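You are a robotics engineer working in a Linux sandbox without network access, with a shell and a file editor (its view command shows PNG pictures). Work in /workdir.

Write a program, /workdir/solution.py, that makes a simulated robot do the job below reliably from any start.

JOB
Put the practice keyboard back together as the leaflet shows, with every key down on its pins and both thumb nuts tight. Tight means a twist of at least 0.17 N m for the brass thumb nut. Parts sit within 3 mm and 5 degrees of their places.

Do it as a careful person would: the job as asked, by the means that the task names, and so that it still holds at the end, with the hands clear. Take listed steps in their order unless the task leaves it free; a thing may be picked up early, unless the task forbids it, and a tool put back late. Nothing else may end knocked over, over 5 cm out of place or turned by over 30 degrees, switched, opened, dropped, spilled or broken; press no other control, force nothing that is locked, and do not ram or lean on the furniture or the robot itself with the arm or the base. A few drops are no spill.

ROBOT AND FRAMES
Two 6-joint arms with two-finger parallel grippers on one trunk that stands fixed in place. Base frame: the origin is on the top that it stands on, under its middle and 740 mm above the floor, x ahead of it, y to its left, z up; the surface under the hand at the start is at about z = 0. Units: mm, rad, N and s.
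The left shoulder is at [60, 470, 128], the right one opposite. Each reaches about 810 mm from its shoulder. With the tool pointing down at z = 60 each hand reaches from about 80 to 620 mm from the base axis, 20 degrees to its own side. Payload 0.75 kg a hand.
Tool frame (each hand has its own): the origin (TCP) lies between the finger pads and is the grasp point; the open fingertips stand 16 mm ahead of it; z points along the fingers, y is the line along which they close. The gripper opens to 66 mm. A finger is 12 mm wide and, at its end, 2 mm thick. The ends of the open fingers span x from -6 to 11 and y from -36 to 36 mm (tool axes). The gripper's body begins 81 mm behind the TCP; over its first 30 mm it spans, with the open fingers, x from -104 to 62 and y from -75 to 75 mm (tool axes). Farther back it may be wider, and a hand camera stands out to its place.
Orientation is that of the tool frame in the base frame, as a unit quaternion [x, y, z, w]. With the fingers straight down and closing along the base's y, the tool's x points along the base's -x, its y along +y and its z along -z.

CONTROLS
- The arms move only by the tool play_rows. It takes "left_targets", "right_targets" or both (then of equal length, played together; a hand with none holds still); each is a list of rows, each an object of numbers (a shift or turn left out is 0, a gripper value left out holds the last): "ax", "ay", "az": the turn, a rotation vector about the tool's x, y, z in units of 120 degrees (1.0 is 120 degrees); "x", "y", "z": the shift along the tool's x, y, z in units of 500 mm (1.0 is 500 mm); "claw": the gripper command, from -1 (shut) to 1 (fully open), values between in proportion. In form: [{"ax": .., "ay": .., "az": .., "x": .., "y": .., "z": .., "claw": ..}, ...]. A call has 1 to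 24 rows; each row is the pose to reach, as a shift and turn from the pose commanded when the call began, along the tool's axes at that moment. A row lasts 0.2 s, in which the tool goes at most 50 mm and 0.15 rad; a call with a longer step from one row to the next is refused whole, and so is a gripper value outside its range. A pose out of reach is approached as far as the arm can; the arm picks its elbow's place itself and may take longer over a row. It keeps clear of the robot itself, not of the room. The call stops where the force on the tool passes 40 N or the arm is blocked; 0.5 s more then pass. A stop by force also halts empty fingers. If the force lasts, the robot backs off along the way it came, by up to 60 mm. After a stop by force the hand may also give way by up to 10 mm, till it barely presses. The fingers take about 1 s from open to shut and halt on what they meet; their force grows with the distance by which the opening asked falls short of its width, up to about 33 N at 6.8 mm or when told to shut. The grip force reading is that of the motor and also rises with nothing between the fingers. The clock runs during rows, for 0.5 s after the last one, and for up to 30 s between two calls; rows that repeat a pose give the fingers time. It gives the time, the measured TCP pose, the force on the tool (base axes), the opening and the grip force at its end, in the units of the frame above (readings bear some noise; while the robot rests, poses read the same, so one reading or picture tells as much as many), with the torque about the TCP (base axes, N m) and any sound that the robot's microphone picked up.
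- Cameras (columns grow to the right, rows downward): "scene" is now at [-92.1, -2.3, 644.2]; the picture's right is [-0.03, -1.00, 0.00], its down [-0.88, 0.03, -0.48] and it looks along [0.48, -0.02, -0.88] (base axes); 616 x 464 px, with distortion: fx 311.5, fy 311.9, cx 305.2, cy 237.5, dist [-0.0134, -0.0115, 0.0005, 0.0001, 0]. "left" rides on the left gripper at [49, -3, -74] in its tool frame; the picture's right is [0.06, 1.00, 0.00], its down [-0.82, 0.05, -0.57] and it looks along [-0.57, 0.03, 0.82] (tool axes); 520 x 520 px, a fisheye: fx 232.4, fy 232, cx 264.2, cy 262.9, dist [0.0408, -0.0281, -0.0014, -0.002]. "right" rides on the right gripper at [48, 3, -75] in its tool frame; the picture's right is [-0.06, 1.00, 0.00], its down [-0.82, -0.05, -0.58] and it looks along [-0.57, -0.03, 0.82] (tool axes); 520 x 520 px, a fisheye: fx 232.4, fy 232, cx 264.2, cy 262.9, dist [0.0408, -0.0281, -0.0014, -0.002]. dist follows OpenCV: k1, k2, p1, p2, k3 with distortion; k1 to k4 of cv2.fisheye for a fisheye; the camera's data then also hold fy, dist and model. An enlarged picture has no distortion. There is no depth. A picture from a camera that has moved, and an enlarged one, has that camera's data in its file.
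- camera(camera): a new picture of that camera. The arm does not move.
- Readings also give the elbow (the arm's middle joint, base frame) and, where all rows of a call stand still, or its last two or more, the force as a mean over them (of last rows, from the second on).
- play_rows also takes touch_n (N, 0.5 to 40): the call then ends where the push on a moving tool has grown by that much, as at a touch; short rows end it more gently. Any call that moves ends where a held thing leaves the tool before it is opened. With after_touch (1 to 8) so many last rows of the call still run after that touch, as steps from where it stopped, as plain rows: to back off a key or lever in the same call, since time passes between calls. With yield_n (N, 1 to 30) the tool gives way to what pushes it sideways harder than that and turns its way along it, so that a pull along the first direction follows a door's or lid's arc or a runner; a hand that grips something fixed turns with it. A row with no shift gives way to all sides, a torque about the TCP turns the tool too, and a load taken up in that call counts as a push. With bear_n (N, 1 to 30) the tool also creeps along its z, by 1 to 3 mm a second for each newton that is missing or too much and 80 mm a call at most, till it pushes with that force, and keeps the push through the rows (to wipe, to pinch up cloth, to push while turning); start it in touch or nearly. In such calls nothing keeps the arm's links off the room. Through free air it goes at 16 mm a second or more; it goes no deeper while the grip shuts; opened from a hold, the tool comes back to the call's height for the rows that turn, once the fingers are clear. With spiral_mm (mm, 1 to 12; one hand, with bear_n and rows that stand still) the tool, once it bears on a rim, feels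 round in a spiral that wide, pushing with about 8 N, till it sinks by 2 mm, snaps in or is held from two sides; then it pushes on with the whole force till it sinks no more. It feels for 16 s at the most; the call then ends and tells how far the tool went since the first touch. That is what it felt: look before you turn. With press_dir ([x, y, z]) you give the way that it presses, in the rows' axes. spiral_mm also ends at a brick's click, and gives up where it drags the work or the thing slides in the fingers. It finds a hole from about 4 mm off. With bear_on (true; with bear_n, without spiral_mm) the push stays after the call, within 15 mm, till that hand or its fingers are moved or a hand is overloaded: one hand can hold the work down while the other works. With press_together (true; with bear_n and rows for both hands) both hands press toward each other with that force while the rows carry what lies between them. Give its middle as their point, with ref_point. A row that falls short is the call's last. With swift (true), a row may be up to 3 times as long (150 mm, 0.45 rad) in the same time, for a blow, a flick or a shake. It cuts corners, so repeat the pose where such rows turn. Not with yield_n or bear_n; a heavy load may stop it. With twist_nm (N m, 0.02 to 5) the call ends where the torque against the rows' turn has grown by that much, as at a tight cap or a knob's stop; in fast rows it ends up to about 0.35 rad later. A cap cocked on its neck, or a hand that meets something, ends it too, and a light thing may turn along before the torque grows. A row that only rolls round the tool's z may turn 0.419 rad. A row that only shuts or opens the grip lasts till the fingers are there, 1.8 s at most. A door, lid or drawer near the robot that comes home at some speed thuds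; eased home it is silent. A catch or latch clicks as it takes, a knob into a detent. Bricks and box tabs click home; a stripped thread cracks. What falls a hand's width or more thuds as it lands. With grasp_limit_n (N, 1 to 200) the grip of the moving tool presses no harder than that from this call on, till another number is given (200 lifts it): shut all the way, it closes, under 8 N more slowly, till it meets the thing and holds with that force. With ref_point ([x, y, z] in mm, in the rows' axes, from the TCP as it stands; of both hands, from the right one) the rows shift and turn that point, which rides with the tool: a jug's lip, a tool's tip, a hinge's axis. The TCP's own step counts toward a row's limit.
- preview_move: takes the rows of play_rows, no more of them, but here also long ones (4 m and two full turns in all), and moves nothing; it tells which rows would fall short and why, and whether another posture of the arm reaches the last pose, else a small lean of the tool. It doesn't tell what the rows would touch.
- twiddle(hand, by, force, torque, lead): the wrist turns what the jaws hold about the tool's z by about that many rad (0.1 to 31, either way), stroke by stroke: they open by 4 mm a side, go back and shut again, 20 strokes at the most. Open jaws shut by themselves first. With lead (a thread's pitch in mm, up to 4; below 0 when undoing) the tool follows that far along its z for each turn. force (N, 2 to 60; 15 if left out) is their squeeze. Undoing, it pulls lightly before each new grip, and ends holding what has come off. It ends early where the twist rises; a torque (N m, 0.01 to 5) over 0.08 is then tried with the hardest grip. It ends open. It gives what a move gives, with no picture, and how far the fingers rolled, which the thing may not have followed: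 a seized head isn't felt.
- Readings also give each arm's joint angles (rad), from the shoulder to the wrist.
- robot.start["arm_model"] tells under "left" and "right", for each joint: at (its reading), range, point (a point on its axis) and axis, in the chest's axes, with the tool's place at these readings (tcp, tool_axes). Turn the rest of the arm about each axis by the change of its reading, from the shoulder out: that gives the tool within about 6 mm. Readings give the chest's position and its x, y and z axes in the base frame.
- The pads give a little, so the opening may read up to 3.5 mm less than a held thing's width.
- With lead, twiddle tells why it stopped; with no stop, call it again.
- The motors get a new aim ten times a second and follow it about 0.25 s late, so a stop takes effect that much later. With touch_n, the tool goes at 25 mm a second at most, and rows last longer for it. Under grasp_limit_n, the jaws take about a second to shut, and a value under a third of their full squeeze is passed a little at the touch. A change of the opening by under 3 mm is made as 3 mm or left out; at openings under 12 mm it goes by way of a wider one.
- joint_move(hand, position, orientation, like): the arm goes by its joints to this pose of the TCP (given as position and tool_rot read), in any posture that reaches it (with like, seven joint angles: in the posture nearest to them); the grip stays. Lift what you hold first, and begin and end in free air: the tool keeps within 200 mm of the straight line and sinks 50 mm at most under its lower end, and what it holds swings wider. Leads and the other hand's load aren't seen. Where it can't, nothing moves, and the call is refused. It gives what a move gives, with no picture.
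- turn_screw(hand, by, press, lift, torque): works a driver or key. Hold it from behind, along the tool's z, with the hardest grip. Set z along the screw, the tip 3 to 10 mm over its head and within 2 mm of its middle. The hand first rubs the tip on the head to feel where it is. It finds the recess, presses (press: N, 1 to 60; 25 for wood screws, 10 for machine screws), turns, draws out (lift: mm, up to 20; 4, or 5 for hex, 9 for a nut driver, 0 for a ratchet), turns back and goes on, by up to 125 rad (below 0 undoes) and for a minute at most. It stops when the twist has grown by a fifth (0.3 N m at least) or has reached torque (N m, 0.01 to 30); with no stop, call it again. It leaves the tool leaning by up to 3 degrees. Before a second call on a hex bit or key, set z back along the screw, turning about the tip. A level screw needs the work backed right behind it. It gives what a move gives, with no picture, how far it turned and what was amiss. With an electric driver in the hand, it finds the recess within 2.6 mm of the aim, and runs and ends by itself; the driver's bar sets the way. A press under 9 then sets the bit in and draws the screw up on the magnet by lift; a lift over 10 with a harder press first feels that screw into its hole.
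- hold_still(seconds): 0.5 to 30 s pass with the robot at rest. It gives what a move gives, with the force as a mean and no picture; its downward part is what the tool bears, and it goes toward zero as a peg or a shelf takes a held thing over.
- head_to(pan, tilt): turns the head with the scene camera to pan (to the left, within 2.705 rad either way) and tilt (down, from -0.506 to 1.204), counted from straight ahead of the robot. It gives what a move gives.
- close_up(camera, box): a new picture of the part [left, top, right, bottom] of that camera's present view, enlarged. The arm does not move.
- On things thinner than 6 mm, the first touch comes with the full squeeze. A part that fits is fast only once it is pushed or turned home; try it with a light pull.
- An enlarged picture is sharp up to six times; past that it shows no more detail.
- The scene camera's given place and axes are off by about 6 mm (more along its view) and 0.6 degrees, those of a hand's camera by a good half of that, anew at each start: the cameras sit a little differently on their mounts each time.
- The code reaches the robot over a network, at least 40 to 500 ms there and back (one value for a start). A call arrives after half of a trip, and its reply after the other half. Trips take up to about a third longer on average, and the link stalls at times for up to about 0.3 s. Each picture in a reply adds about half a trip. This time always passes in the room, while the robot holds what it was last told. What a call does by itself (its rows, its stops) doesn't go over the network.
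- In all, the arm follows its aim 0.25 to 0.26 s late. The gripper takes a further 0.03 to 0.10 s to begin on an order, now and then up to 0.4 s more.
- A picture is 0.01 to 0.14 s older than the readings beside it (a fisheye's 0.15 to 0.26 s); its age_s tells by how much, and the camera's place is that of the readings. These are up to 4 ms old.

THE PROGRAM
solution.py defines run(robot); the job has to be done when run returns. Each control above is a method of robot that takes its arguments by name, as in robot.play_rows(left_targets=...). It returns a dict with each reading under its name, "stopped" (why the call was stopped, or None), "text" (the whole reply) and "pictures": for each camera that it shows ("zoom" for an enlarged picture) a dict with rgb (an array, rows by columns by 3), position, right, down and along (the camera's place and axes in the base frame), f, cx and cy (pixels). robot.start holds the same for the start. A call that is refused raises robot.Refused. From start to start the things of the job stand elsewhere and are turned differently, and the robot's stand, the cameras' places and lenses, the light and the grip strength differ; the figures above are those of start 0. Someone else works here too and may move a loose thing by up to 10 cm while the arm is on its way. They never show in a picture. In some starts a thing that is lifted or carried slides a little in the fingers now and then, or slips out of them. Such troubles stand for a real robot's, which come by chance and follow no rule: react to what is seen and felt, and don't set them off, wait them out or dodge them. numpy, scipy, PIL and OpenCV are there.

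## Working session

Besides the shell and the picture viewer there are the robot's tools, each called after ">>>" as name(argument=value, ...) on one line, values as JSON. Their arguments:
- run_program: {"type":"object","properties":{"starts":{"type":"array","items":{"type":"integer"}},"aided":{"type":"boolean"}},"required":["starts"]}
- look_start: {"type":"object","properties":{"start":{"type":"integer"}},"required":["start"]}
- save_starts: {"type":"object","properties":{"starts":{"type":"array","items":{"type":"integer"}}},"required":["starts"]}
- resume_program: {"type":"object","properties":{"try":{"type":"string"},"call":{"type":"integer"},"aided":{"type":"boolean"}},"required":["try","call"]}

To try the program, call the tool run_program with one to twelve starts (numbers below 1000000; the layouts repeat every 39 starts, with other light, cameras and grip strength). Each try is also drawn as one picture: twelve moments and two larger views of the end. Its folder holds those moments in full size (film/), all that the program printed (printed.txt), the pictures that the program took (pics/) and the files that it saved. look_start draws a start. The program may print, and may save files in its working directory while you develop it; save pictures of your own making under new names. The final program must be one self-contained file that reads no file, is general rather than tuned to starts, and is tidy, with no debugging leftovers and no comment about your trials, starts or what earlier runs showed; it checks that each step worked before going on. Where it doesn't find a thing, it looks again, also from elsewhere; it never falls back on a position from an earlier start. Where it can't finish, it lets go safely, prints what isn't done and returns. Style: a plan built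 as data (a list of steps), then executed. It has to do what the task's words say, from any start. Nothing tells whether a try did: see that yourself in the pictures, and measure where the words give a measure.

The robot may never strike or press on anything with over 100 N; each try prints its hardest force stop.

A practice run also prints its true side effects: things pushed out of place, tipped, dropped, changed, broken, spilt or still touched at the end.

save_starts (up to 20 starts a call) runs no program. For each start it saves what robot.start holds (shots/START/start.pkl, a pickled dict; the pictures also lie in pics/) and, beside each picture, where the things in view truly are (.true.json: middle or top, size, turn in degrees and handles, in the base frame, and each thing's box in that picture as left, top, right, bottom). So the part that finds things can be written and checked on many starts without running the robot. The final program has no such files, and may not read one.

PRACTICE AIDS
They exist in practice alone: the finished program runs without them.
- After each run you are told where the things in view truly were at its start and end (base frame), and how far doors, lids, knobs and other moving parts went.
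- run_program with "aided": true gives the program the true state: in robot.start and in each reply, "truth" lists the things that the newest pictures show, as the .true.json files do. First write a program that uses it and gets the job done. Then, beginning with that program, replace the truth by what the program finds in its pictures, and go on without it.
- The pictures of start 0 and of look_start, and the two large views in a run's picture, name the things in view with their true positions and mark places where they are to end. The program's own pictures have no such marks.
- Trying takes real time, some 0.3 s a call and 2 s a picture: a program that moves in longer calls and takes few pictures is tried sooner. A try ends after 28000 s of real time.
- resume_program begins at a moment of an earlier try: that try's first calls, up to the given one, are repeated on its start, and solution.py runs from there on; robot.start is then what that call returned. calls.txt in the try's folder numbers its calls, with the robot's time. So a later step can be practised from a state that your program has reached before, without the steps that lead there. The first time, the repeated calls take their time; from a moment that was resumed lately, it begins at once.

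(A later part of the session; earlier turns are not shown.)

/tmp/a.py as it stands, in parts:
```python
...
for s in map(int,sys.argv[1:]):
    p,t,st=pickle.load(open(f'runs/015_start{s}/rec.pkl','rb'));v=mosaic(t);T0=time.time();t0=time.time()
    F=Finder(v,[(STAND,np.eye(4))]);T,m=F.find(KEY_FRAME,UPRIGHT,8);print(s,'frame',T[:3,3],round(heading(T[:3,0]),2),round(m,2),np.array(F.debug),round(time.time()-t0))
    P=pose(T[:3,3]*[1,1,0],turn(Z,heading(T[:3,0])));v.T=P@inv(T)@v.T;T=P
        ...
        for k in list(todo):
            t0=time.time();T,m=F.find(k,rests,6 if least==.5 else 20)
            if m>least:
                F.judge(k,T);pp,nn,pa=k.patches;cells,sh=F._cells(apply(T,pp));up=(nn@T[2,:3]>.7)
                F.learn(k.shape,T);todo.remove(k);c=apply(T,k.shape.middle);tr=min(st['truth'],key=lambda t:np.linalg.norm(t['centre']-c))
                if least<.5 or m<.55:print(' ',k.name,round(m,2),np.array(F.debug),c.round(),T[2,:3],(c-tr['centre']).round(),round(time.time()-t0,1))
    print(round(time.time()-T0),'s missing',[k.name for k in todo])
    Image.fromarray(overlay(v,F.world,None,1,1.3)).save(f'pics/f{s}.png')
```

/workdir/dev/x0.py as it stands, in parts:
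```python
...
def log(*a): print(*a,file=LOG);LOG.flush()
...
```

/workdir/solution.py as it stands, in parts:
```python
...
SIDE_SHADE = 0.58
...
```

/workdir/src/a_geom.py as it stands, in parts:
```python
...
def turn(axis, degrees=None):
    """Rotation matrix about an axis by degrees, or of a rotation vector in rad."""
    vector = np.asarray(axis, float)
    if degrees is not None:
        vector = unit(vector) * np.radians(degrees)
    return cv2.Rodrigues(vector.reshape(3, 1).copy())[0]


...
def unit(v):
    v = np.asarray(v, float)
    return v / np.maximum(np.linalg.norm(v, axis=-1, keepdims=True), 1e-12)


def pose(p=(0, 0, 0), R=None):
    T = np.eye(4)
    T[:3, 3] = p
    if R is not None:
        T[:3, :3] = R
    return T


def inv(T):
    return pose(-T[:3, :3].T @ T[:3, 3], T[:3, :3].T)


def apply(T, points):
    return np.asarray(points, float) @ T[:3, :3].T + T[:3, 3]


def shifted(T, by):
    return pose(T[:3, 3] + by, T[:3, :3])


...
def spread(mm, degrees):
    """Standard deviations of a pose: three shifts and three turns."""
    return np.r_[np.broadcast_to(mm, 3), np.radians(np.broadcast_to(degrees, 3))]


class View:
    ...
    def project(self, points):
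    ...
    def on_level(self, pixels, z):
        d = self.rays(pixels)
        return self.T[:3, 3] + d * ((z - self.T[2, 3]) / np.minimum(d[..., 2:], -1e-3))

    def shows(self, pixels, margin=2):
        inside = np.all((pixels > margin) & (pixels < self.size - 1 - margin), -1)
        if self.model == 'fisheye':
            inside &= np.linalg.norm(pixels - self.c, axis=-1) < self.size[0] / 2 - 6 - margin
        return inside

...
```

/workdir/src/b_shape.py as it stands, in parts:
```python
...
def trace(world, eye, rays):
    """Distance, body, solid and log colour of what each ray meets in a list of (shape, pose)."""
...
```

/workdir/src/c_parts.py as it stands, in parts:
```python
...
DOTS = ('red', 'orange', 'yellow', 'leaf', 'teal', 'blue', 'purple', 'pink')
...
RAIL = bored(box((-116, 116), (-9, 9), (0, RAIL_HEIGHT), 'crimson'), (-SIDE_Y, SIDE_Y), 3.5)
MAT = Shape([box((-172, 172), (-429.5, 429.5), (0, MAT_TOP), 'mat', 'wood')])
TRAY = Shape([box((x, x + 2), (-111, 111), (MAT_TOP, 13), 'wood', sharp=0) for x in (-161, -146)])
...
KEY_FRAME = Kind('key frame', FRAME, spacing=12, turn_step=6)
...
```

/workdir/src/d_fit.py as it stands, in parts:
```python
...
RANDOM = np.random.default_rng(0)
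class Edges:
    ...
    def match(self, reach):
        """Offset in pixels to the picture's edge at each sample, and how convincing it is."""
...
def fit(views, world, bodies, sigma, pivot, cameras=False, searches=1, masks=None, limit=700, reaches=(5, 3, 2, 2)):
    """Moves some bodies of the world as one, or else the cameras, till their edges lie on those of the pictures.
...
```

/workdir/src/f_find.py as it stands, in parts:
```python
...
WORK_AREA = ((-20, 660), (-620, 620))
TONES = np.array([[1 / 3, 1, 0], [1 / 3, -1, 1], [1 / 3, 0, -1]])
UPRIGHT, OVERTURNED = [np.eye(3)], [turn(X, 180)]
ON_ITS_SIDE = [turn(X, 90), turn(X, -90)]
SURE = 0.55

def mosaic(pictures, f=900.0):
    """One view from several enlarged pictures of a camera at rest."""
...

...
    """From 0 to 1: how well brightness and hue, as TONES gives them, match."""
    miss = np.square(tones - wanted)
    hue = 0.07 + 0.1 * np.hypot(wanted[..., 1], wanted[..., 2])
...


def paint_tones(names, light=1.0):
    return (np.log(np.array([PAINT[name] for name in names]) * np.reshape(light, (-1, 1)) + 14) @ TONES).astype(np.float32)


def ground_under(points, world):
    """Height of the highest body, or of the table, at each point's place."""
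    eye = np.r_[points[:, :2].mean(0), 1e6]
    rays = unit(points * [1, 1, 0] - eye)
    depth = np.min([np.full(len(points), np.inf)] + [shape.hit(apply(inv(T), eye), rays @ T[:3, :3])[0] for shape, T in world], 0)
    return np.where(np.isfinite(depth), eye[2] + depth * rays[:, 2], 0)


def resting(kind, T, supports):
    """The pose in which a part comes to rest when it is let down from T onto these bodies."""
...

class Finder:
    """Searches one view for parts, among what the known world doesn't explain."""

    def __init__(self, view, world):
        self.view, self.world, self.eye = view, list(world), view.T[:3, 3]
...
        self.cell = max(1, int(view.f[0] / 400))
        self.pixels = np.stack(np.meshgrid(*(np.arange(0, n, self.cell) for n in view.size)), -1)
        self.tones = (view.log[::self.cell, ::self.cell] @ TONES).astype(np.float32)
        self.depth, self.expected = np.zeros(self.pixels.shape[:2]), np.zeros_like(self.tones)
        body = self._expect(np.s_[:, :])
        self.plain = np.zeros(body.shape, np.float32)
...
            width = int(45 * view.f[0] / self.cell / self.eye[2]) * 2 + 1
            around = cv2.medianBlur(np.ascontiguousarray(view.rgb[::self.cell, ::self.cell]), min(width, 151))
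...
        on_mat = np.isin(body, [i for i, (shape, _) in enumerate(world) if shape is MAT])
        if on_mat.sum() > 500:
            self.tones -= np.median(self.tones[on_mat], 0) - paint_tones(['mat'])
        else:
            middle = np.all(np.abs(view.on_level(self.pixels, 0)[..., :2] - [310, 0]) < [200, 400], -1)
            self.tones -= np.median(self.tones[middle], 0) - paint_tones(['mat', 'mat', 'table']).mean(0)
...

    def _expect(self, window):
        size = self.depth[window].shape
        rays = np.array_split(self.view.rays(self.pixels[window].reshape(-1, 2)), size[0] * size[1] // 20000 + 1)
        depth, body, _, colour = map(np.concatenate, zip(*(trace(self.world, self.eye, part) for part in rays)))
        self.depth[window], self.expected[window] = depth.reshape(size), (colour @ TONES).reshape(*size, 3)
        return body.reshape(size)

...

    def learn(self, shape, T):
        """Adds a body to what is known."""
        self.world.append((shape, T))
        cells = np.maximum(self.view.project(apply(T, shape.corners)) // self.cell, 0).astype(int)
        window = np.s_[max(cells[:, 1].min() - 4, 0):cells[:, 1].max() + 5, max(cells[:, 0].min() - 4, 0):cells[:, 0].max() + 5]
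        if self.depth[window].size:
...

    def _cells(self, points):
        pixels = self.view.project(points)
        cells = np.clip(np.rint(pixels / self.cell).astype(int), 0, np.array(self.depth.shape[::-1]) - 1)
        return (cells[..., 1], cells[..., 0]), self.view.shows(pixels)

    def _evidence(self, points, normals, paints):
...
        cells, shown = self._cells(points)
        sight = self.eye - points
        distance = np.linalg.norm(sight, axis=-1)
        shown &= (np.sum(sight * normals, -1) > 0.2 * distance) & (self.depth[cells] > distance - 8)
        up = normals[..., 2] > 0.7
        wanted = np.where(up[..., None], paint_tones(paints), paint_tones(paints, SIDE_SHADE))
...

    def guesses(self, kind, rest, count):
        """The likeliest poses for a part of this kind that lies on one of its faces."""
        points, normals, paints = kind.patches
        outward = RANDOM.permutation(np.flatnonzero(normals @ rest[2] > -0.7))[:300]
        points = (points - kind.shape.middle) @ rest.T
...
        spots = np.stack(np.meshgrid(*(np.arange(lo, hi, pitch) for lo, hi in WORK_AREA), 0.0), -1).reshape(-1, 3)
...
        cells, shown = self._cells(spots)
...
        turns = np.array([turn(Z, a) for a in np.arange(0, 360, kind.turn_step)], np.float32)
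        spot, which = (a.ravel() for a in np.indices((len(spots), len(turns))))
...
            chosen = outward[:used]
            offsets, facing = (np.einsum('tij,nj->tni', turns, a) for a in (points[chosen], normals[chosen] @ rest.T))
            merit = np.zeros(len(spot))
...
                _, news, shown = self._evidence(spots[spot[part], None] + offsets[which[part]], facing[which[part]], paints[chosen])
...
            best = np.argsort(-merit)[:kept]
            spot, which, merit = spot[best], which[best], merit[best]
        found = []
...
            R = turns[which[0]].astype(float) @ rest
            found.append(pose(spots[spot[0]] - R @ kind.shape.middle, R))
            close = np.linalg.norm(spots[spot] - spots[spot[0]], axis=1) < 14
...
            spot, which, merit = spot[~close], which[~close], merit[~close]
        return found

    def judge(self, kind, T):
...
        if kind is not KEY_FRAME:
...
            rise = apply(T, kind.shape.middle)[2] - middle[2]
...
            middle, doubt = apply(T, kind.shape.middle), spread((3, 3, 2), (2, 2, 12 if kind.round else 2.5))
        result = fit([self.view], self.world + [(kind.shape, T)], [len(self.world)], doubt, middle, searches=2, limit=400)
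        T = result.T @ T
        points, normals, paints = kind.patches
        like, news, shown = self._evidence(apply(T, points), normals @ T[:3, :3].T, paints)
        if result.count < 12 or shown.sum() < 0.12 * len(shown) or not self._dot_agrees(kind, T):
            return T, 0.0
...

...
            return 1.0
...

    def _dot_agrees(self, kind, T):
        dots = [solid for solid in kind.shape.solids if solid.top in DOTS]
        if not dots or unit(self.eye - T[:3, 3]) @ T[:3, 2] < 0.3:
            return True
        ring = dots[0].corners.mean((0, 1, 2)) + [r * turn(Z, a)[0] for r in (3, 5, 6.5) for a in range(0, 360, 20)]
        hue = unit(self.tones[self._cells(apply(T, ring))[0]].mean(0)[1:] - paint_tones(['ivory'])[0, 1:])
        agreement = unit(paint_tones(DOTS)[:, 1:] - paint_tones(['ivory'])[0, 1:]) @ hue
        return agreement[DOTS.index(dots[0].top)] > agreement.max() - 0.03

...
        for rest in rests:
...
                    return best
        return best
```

View /workdir/pics/tmp.png

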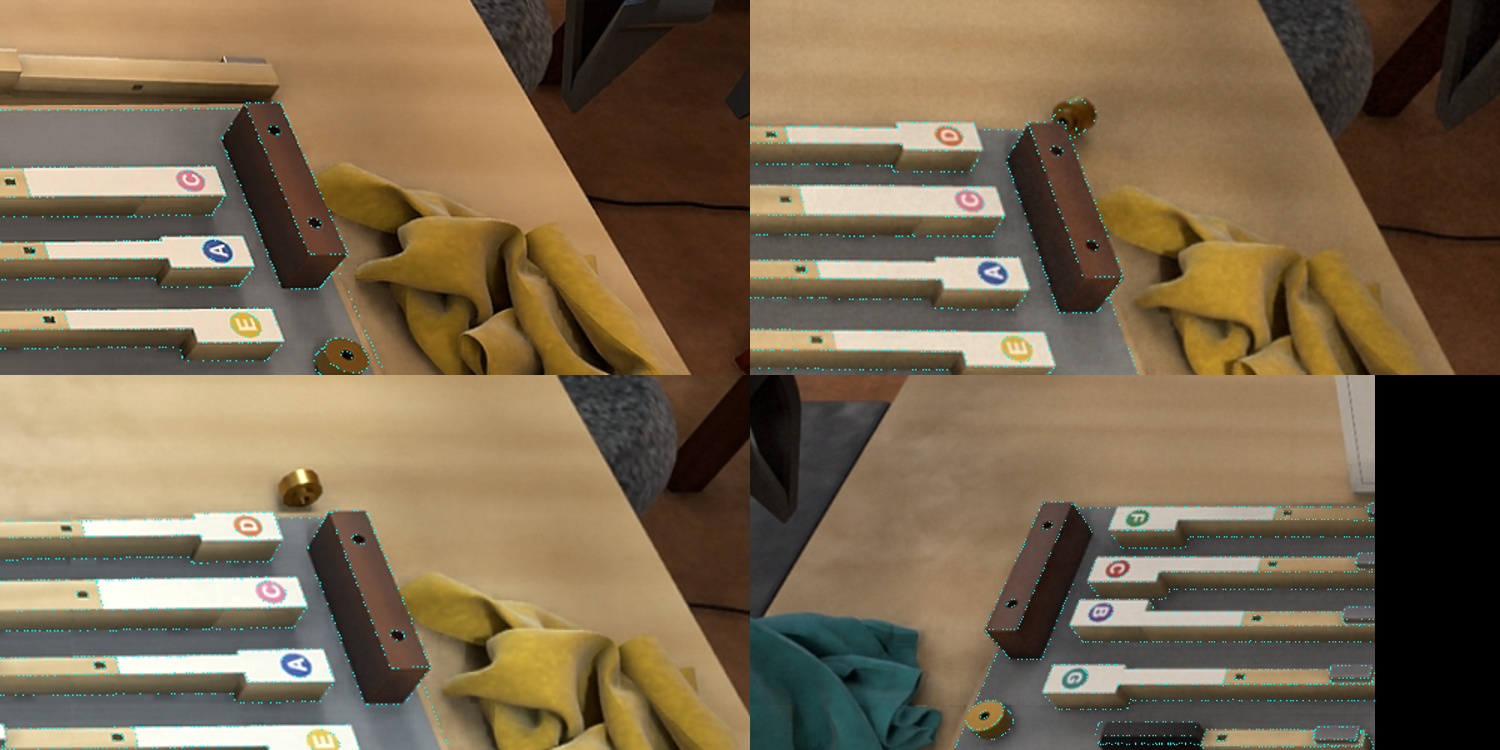

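```bash
cd /workdir && python - <<'E'
s=open('src/c_parts.py').read()
s=s.replace("(-172, 172), (-432, 432)","(-172, 172), (-429.5, 429.5)")
open('src/c_parts.py','w').write(s)
s=open('src/f_find.py').read()
a=s.index('def likeness');b=s.index('def paint_tones')
s=s[:a]+'''def likeness(tones, wanted, slack=1.0):
    """From 0 to 1: how well brightness and hue, as TONES gives them, match."""
    miss = np.square(tones - wanted)
    hue = 0.07 + 0.1 * np.hypot(wanted[..., 1], wanted[..., 2])
    return np.exp(-0.5 * (miss[..., 0] / 0.09 + (miss[..., 1] + miss[..., 2]) / hue ** 2) / slack ** 2)


'''+s[b:]
a=s.index('class Finder')
s=s[:a]+'''class Finder:
    """Searches one view for parts, among what the known world doesn't explain."""

    def __init__(self, view, world):
        self.view, self.world, self.eye = view, list(world), view.T[:3, 3]
        self.mat = [body for body in world if body[0] is MAT]
        self.cell = max(1, int(view.f[0] / 400))
        self.pixels = np.stack(np.meshgrid(*(np.arange(0, n, self.cell) for n in view.size)), -1)
        self.tones = (view.log[::self.cell, ::self.cell] @ TONES).astype(np.float32)
        self.depth, self.expected = np.zeros(self.pixels.shape[:2]), np.zeros_like(self.tones)
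        body = self._expect(np.s_[:, :])
        self.plain = np.zeros(body.shape, np.float32)
        if self.mat:
            width = int(45 * view.f[0] / self.cell / self.eye[2]) * 2 + 1
            around = cv2.medianBlur(np.ascontiguousarray(view.rgb[::self.cell, ::self.cell]), min(width, 151))
            self.plain = likeness(self.tones, (np.log(around + 14.0) @ TONES).astype(np.float32), 0.8)
        on_mat = np.isin(body, [i for i, (shape, _) in enumerate(world) if shape is MAT])
        if on_mat.sum() > 500:
            self.tones -= np.median(self.tones[on_mat], 0) - paint_tones(['mat'])
        else:
            middle = np.all(np.abs(view.on_level(self.pixels, 0)[..., :2] - [310, 0]) < [200, 400], -1)
            self.tones -= np.median(self.tones[middle], 0) - paint_tones(['mat', 'mat', 'table']).mean(0)
        self.taken = (body >= 0) & ~on_mat
        self._explain()

    def _expect(self, window):
        size = self.depth[window].shape
        rays = np.array_split(self.view.rays(self.pixels[window].reshape(-1, 2)), size[0] * size[1] // 20000 + 1)
        depth, body, _, colour = map(np.concatenate, zip(*(trace(self.world, self.eye, part) for part in rays)))
        self.depth[window], self.expected[window] = depth.reshape(size), (colour @ TONES).reshape(*size, 3)
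        return body.reshape(size)

    def _explain(self):
        taken = cv2.dilate(self.taken.astype(np.uint8), np.ones((3, 3))) > 0
        self.familiar = np.maximum(likeness(self.tones, self.expected, 2.0), taken)
        self.explained = np.maximum(self.plain, np.where(taken, 0.3 + 0.7 * likeness(self.tones, self.expected, 2.0),
                                                         likeness(self.tones, self.expected, 0.8)))

    def learn(self, shape, T):
        """Adds a body to what is known."""
        self.world.append((shape, T))
        cells = np.maximum(self.view.project(apply(T, shape.corners)) // self.cell, 0).astype(int)
        window = np.s_[max(cells[:, 1].min() - 4, 0):cells[:, 1].max() + 5, max(cells[:, 0].min() - 4, 0):cells[:, 0].max() + 5]
        if self.depth[window].size:
            self.taken[window] |= self._expect(window) == len(self.world) - 1
            self._explain()

    def _cells(self, points):
        pixels = self.view.project(points)
        cells = np.clip(np.rint(pixels / self.cell).astype(int), 0, np.array(self.depth.shape[::-1]) - 1)
        return (cells[..., 1], cells[..., 0]), self.view.shows(pixels)

    def _evidence(self, points, normals, paints):
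        """For patches of some guesses: their likeness, how much they speak for a new part, and whether they are in view."""
        cells, shown = self._cells(points)
        sight = self.eye - points
        distance = np.linalg.norm(sight, axis=-1)
        shown &= (np.sum(sight * normals, -1) > 0.2 * distance) & (self.depth[cells] > distance - 8)
        up = normals[..., 2] > 0.7
        wanted = np.where(up[..., None], paint_tones(paints), paint_tones(paints, SIDE_SHADE))
        like, old = likeness(self.tones[cells], wanted, np.where(up & (paints != 'brass'), 1.15, 1.9)), self.explained[cells]
        return like, (0.1 + 0.9 * like) * (1 - old) - old * (1 - like), shown

    def guesses(self, kind, rest, count):
        """The likeliest poses for a part of this kind that lies on one of its faces."""
        points, normals, paints = kind.patches
        outward = RANDOM.permutation(np.flatnonzero(normals @ rest[2] > -0.7))[:300]
        points = (points - kind.shape.middle) @ rest.T
        height = kind.shape.middle @ rest[2] - (kind.shape.corners @ rest[2]).min()
        pitch = 8 if kind is KEY_FRAME else 3
        spots = np.stack(np.meshgrid(*(np.arange(lo, hi, pitch) for lo, hi in WORK_AREA), 0.0), -1).reshape(-1, 3)
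        spots[:, 2] = ground_under(spots, self.mat) + height
        odd = np.max([likeness(self.tones, tone, 1.9) for light in (1, SIDE_SHADE) for tone in paint_tones(kind.paints, light)], 0)
        odd = cv2.morphologyEx((odd * (1 - self.explained) > 0.35).astype(np.uint8), cv2.MORPH_OPEN, np.ones((2, 2)))
        cells, shown = self._cells(spots)
        spots = spots[shown & (cv2.dilate(odd, np.ones((11, 11)))[cells] > 0)].astype(np.float32)
        turns = np.array([turn(Z, a) for a in np.arange(0, 360, kind.turn_step)], np.float32)
        spot, which = (a.ravel() for a in np.indices((len(spots), len(turns))))
        for used, kept in ((12, 60000), (40, 6000), (300, 6000)):
            chosen = outward[:used]
            offsets, facing = (np.einsum('tij,nj->tni', turns, a) for a in (points[chosen], normals[chosen] @ rest.T))
            merit = np.zeros(len(spot))
            for part in np.array_split(np.arange(len(spot)), len(spot) * used // 200000 + 1):
                _, news, shown = self._evidence(spots[spot[part], None] + offsets[which[part]], facing[which[part]], paints[chosen])
                merit[part] = np.sum(news * shown, 1) / (shown.sum(1) + 0.1 * len(chosen))
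            best = np.argsort(-merit)[:kept]
            spot, which, merit = spot[best], which[best], merit[best]
        found = []
        while len(spot) and len(found) < count and merit[0] > 0.03:
            R = turns[which[0]].astype(float) @ rest
            found.append(pose(spots[spot[0]] - R @ kind.shape.middle, R))
            close = np.linalg.norm(spots[spot] - spots[spot[0]], axis=1) < 14
            close &= turns[which, :, 0] @ turns[which[0], :, 0] > (-2 if kind.round and abs(rest[2, 2]) > 0.5 else 0.9)
            spot, which, merit = spot[~close], which[~close], merit[~close]
        return found

    def judge(self, kind, T):
        """Fits a guess to the edges; gives the pose and a merit that counts edges, colours and surroundings."""
        middle, doubt = apply(T, kind.shape.middle), spread((6, 6, 5), (0.6, 0.6, 3))
        if kind is not KEY_FRAME:
            T = resting(kind, T, self.mat)
            rise = apply(T, kind.shape.middle)[2] - middle[2]
            T = resting(kind, shifted(T, (self.eye - middle) * [1, 1, 0] * rise / (self.eye - middle)[2]), self.mat)
            middle, doubt = apply(T, kind.shape.middle), spread((3, 3, 2), (2, 2, 12 if kind.round else 2.5))
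        result = fit([self.view], self.world + [(kind.shape, T)], [len(self.world)], doubt, middle, searches=2, limit=400)
        T = result.T @ T
        points, normals, paints = kind.patches
        like, news, shown = self._evidence(apply(T, points), normals @ T[:3, :3].T, paints)
        if result.count < 12 or shown.sum() < 0.12 * len(shown) or not self._dot_agrees(kind, T):
            return T, 0.0
        self.debug = (result.score, result.count, like[shown].mean(), news[shown].mean(), self._stands_out(kind, T))
        return T, result.score * np.sqrt(like[shown].mean() * self._stands_out(kind, T)) * np.clip(news[shown].mean() / 0.1, 0, 1)

    def _stands_out(self, kind, T):
        """How much of the picture just around a part shows the table, the mat or known bodies."""
        if not self.mat:
            return 1.0
        outline = np.zeros(self.depth.shape, np.uint8)
        cv2.fillConvexPoly(outline, cv2.convexHull(np.rint(self.view.project(apply(T, kind.skin)) / self.cell).astype(np.int32)), 1)
        ring = cv2.dilate(outline, np.ones((13, 13))) > cv2.dilate(outline, np.ones((5, 5)))
        return self.familiar[ring].mean() if ring.any() else 0.0

    def _dot_agrees(self, kind, T):
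        dots = [solid for solid in kind.shape.solids if solid.top in DOTS]
        if not dots or unit(self.eye - T[:3, 3]) @ T[:3, 2] < 0.3:
            return True
        ring = dots[0].corners.mean((0, 1, 2)) + [r * turn(Z, a)[0] for r in (3, 5, 6.5) for a in range(0, 360, 20)]
        hue = unit(self.tones[self._cells(apply(T, ring))[0]].mean(0)[1:] - paint_tones(['ivory'])[0, 1:])
        agreement = unit(paint_tones(DOTS)[:, 1:] - paint_tones(['ivory'])[0, 1:]) @ hue
        return agreement[DOTS.index(dots[0].top)] > agreement.max() - 0.03

    def find(self, kind, rests, tries):
        """The likeliest pose of one more part of this kind, and its merit."""
        best = None, 0.0
        for rest in rests:
            for guess in self.guesses(kind, rest, tries):
                best = max(best, self.judge(kind, guess), key=lambda found: found[1])
                if best[1] > SURE:
                    return best
        return best


'''
s=s.replace("ON_ITS_SIDE = [turn(X, 90), turn(X, -90)]","ON_ITS_SIDE = [turn(X, 90), turn(X, -90)]\nSURE = 0.55")
open('src/f_find.py','w').write(s)
s=open('/tmp/a.py').read()
s=s.replace("UPRIGHT,0)","UPRIGHT,8)").replace("T,m=F.find(k,rests,least)","T,m=F.find(k,rests,6 if least==.5 else 20)").replace("if T is not None:","if m>least:")
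s=s.replace(",(np.exp(np.median(F.tones[cells][up],0)@np.linalg.inv(TONES))-14).round())",")").replace("if least<.5:print","if least<.5 or m<.55:print")
s=s.replace("print('missing',","print(round(time.time()-T0),'s missing',").replace("v=mosaic(t);","v=mosaic(t);T0=time.time();")
open('/tmp/a.py','w').write(s)
E
export OMP_NUM_THREADS=1 OPENBLAS_NUM_THREADS=1; (python /tmp/a.py 0 2 8 > /tmp/o1 2>&1 & python /tmp/a.py 17 26 28 >/tmp/o2 2>&1; wait); cat /tmp/o1 /tmp/o2
```

```text
0 frame [406.43 -65.3  -12.83] 0.46 0.53 [  0.71 400.     0.56   0.54   1.  ] 2
[0.71 0.82 0.77] [-65.43  -0.19   0.09]
  white key D 0.57 [  0.66 174.     0.8    0.29   0.93] [ 548. -400.   10.] [-0.03 -1.    0.01] [5. 8. 1.] 13.0
  front slat 0.59 [  0.69 180.     0.77   0.54   0.96] [190. -67.  21.] [0.01 0.05 1.  ] [ 5.  3. -0.] 3.1
100 s missing []
2 frame [408.12 -20.06   5.92] -0.29 0.48 [  0.37 400.     0.44   0.42   1.  ] 2
[0.65 0.63 0.66] [-65.49   0.6    0.02]
  thumb nut 0.51 [ 0.64 33.    0.7   0.73  0.97] [ 533. -352.    7.] [0. 0. 1.] [ 48. -70. -15.] 1.1
  black key 0.48 [  0.62 329.     0.67   0.52   0.89] [158. 220.  21.] [-0.06 -0.15  0.99] [ 7.  1. -1.] 15.9
  black key 0.44 [  0.62 250.     0.65   0.58   0.92] [ 158. -250.   22.] [0.07 0.06 1.  ] [5. 1. 0.] 16.8
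  front slat 0.67 [  0.75 201.     0.85   0.84   0.94] [132. -52.   3.] [0.01 1.   0.02] [ 6.  1. -1.] 8.7
134 s missing []
8 frame [408.19 -13.81   5.68] -0.36 0.51 [  0.4  400.     0.55   0.53   1.  ] 2
[0.63 0.69 0.68] [-65.07   0.52   0.01]
  white key D 0.77 [  0.86 224.     0.85   0.69   0.97] [ 488. -275.   22.] [ 0.01 -0.01  1.  ] [ 3.  7. -0.] 4.2
  thumb nut 0.38 [ 0.62 15.    0.62  0.58  0.95] [ 515. -455.   12.] [0.1 1.  0. ] [ 90. -27. -13.] 4.0
99 s missing []
17 frame [399.51  33.41  -1.77] -0.33 0.53 [  0.31 400.     0.44   0.42   1.  ] 2
[0.68 0.71 0.73] [-65.47  -0.26   0.07]
  white key A 0.71 [  0.81 198.     0.8    0.62   0.96] [ 521. -352.   13.] [-0.   -0.01  1.  ] [-4.  3. -1.] 3.9
  front slat 0.48 [  0.71 182.     0.72   0.53   0.91] [182.  34.  21.] [0. 0. 1.] [-3.  4. -0.] 12.1
101 s missing []
26 frame [393.3  -19.15   6.94] 0.39 0.5 [  0.37 400.     0.45   0.43   1.  ] 2
[0.69 0.73 0.7 ] [-65.21  -0.52  -0.04]
  black key 0.54 [  0.73 332.     0.57   0.38   0.94] [100. 180.  20.] [0.05 0.02 1.  ] [-11.  -1.  -0.] 4.9
  front slat 0.53 [  0.69 201.     0.67   0.68   0.96] [ 136. -198.   19.] [ 0.04 -0.01  1.  ] [-7. -1. -1.] 4.5
  white key D 0.78 [  0.88 220.     0.81   0.71   0.95] [ 477. -280.   21.] [-0. -0.  1.] [-8.  2. -1.] 5.0
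  white key F 0.77 [  0.88 229.     0.83   0.65   0.92] [468. 243.  21.] [-0.    0.02  1.  ] [-12.   1.  -1.] 4.6
  cheek 0.61 [  0.78 111.     0.64   0.67   0.98] [534. 377.  10.] [-0.02  1.   -0.01] [-13.   1.  -1.] 4.9
  thumb nut 0.28 [ 0.34 31.    0.49  0.44  0.98] [ 529. -426.    7.] [-0.  0.  1.] [104.   2. -18.] 4.4
111 s missing []
28 frame [398.71  77.57  -3.6 ] -0.29 0.49 [  0.38 400.     0.51   0.5    1.  ] 2
[0.6  0.67 0.62] [-65.27   0.58   0.03]
  black key 0.66 [  0.79 236.     0.74   0.44   0.97] [ 42. 195.  15.] [-0.01  0.02  1.  ] [-3. -2. -1.] 3.9
  thumb nut 0.45 [ 0.49 38.    0.79  0.81  0.96] [308. 487.  15.] [-0.   -0.01  1.  ] [-117.   -1.  -10.] 4.5
96 s missing []
```

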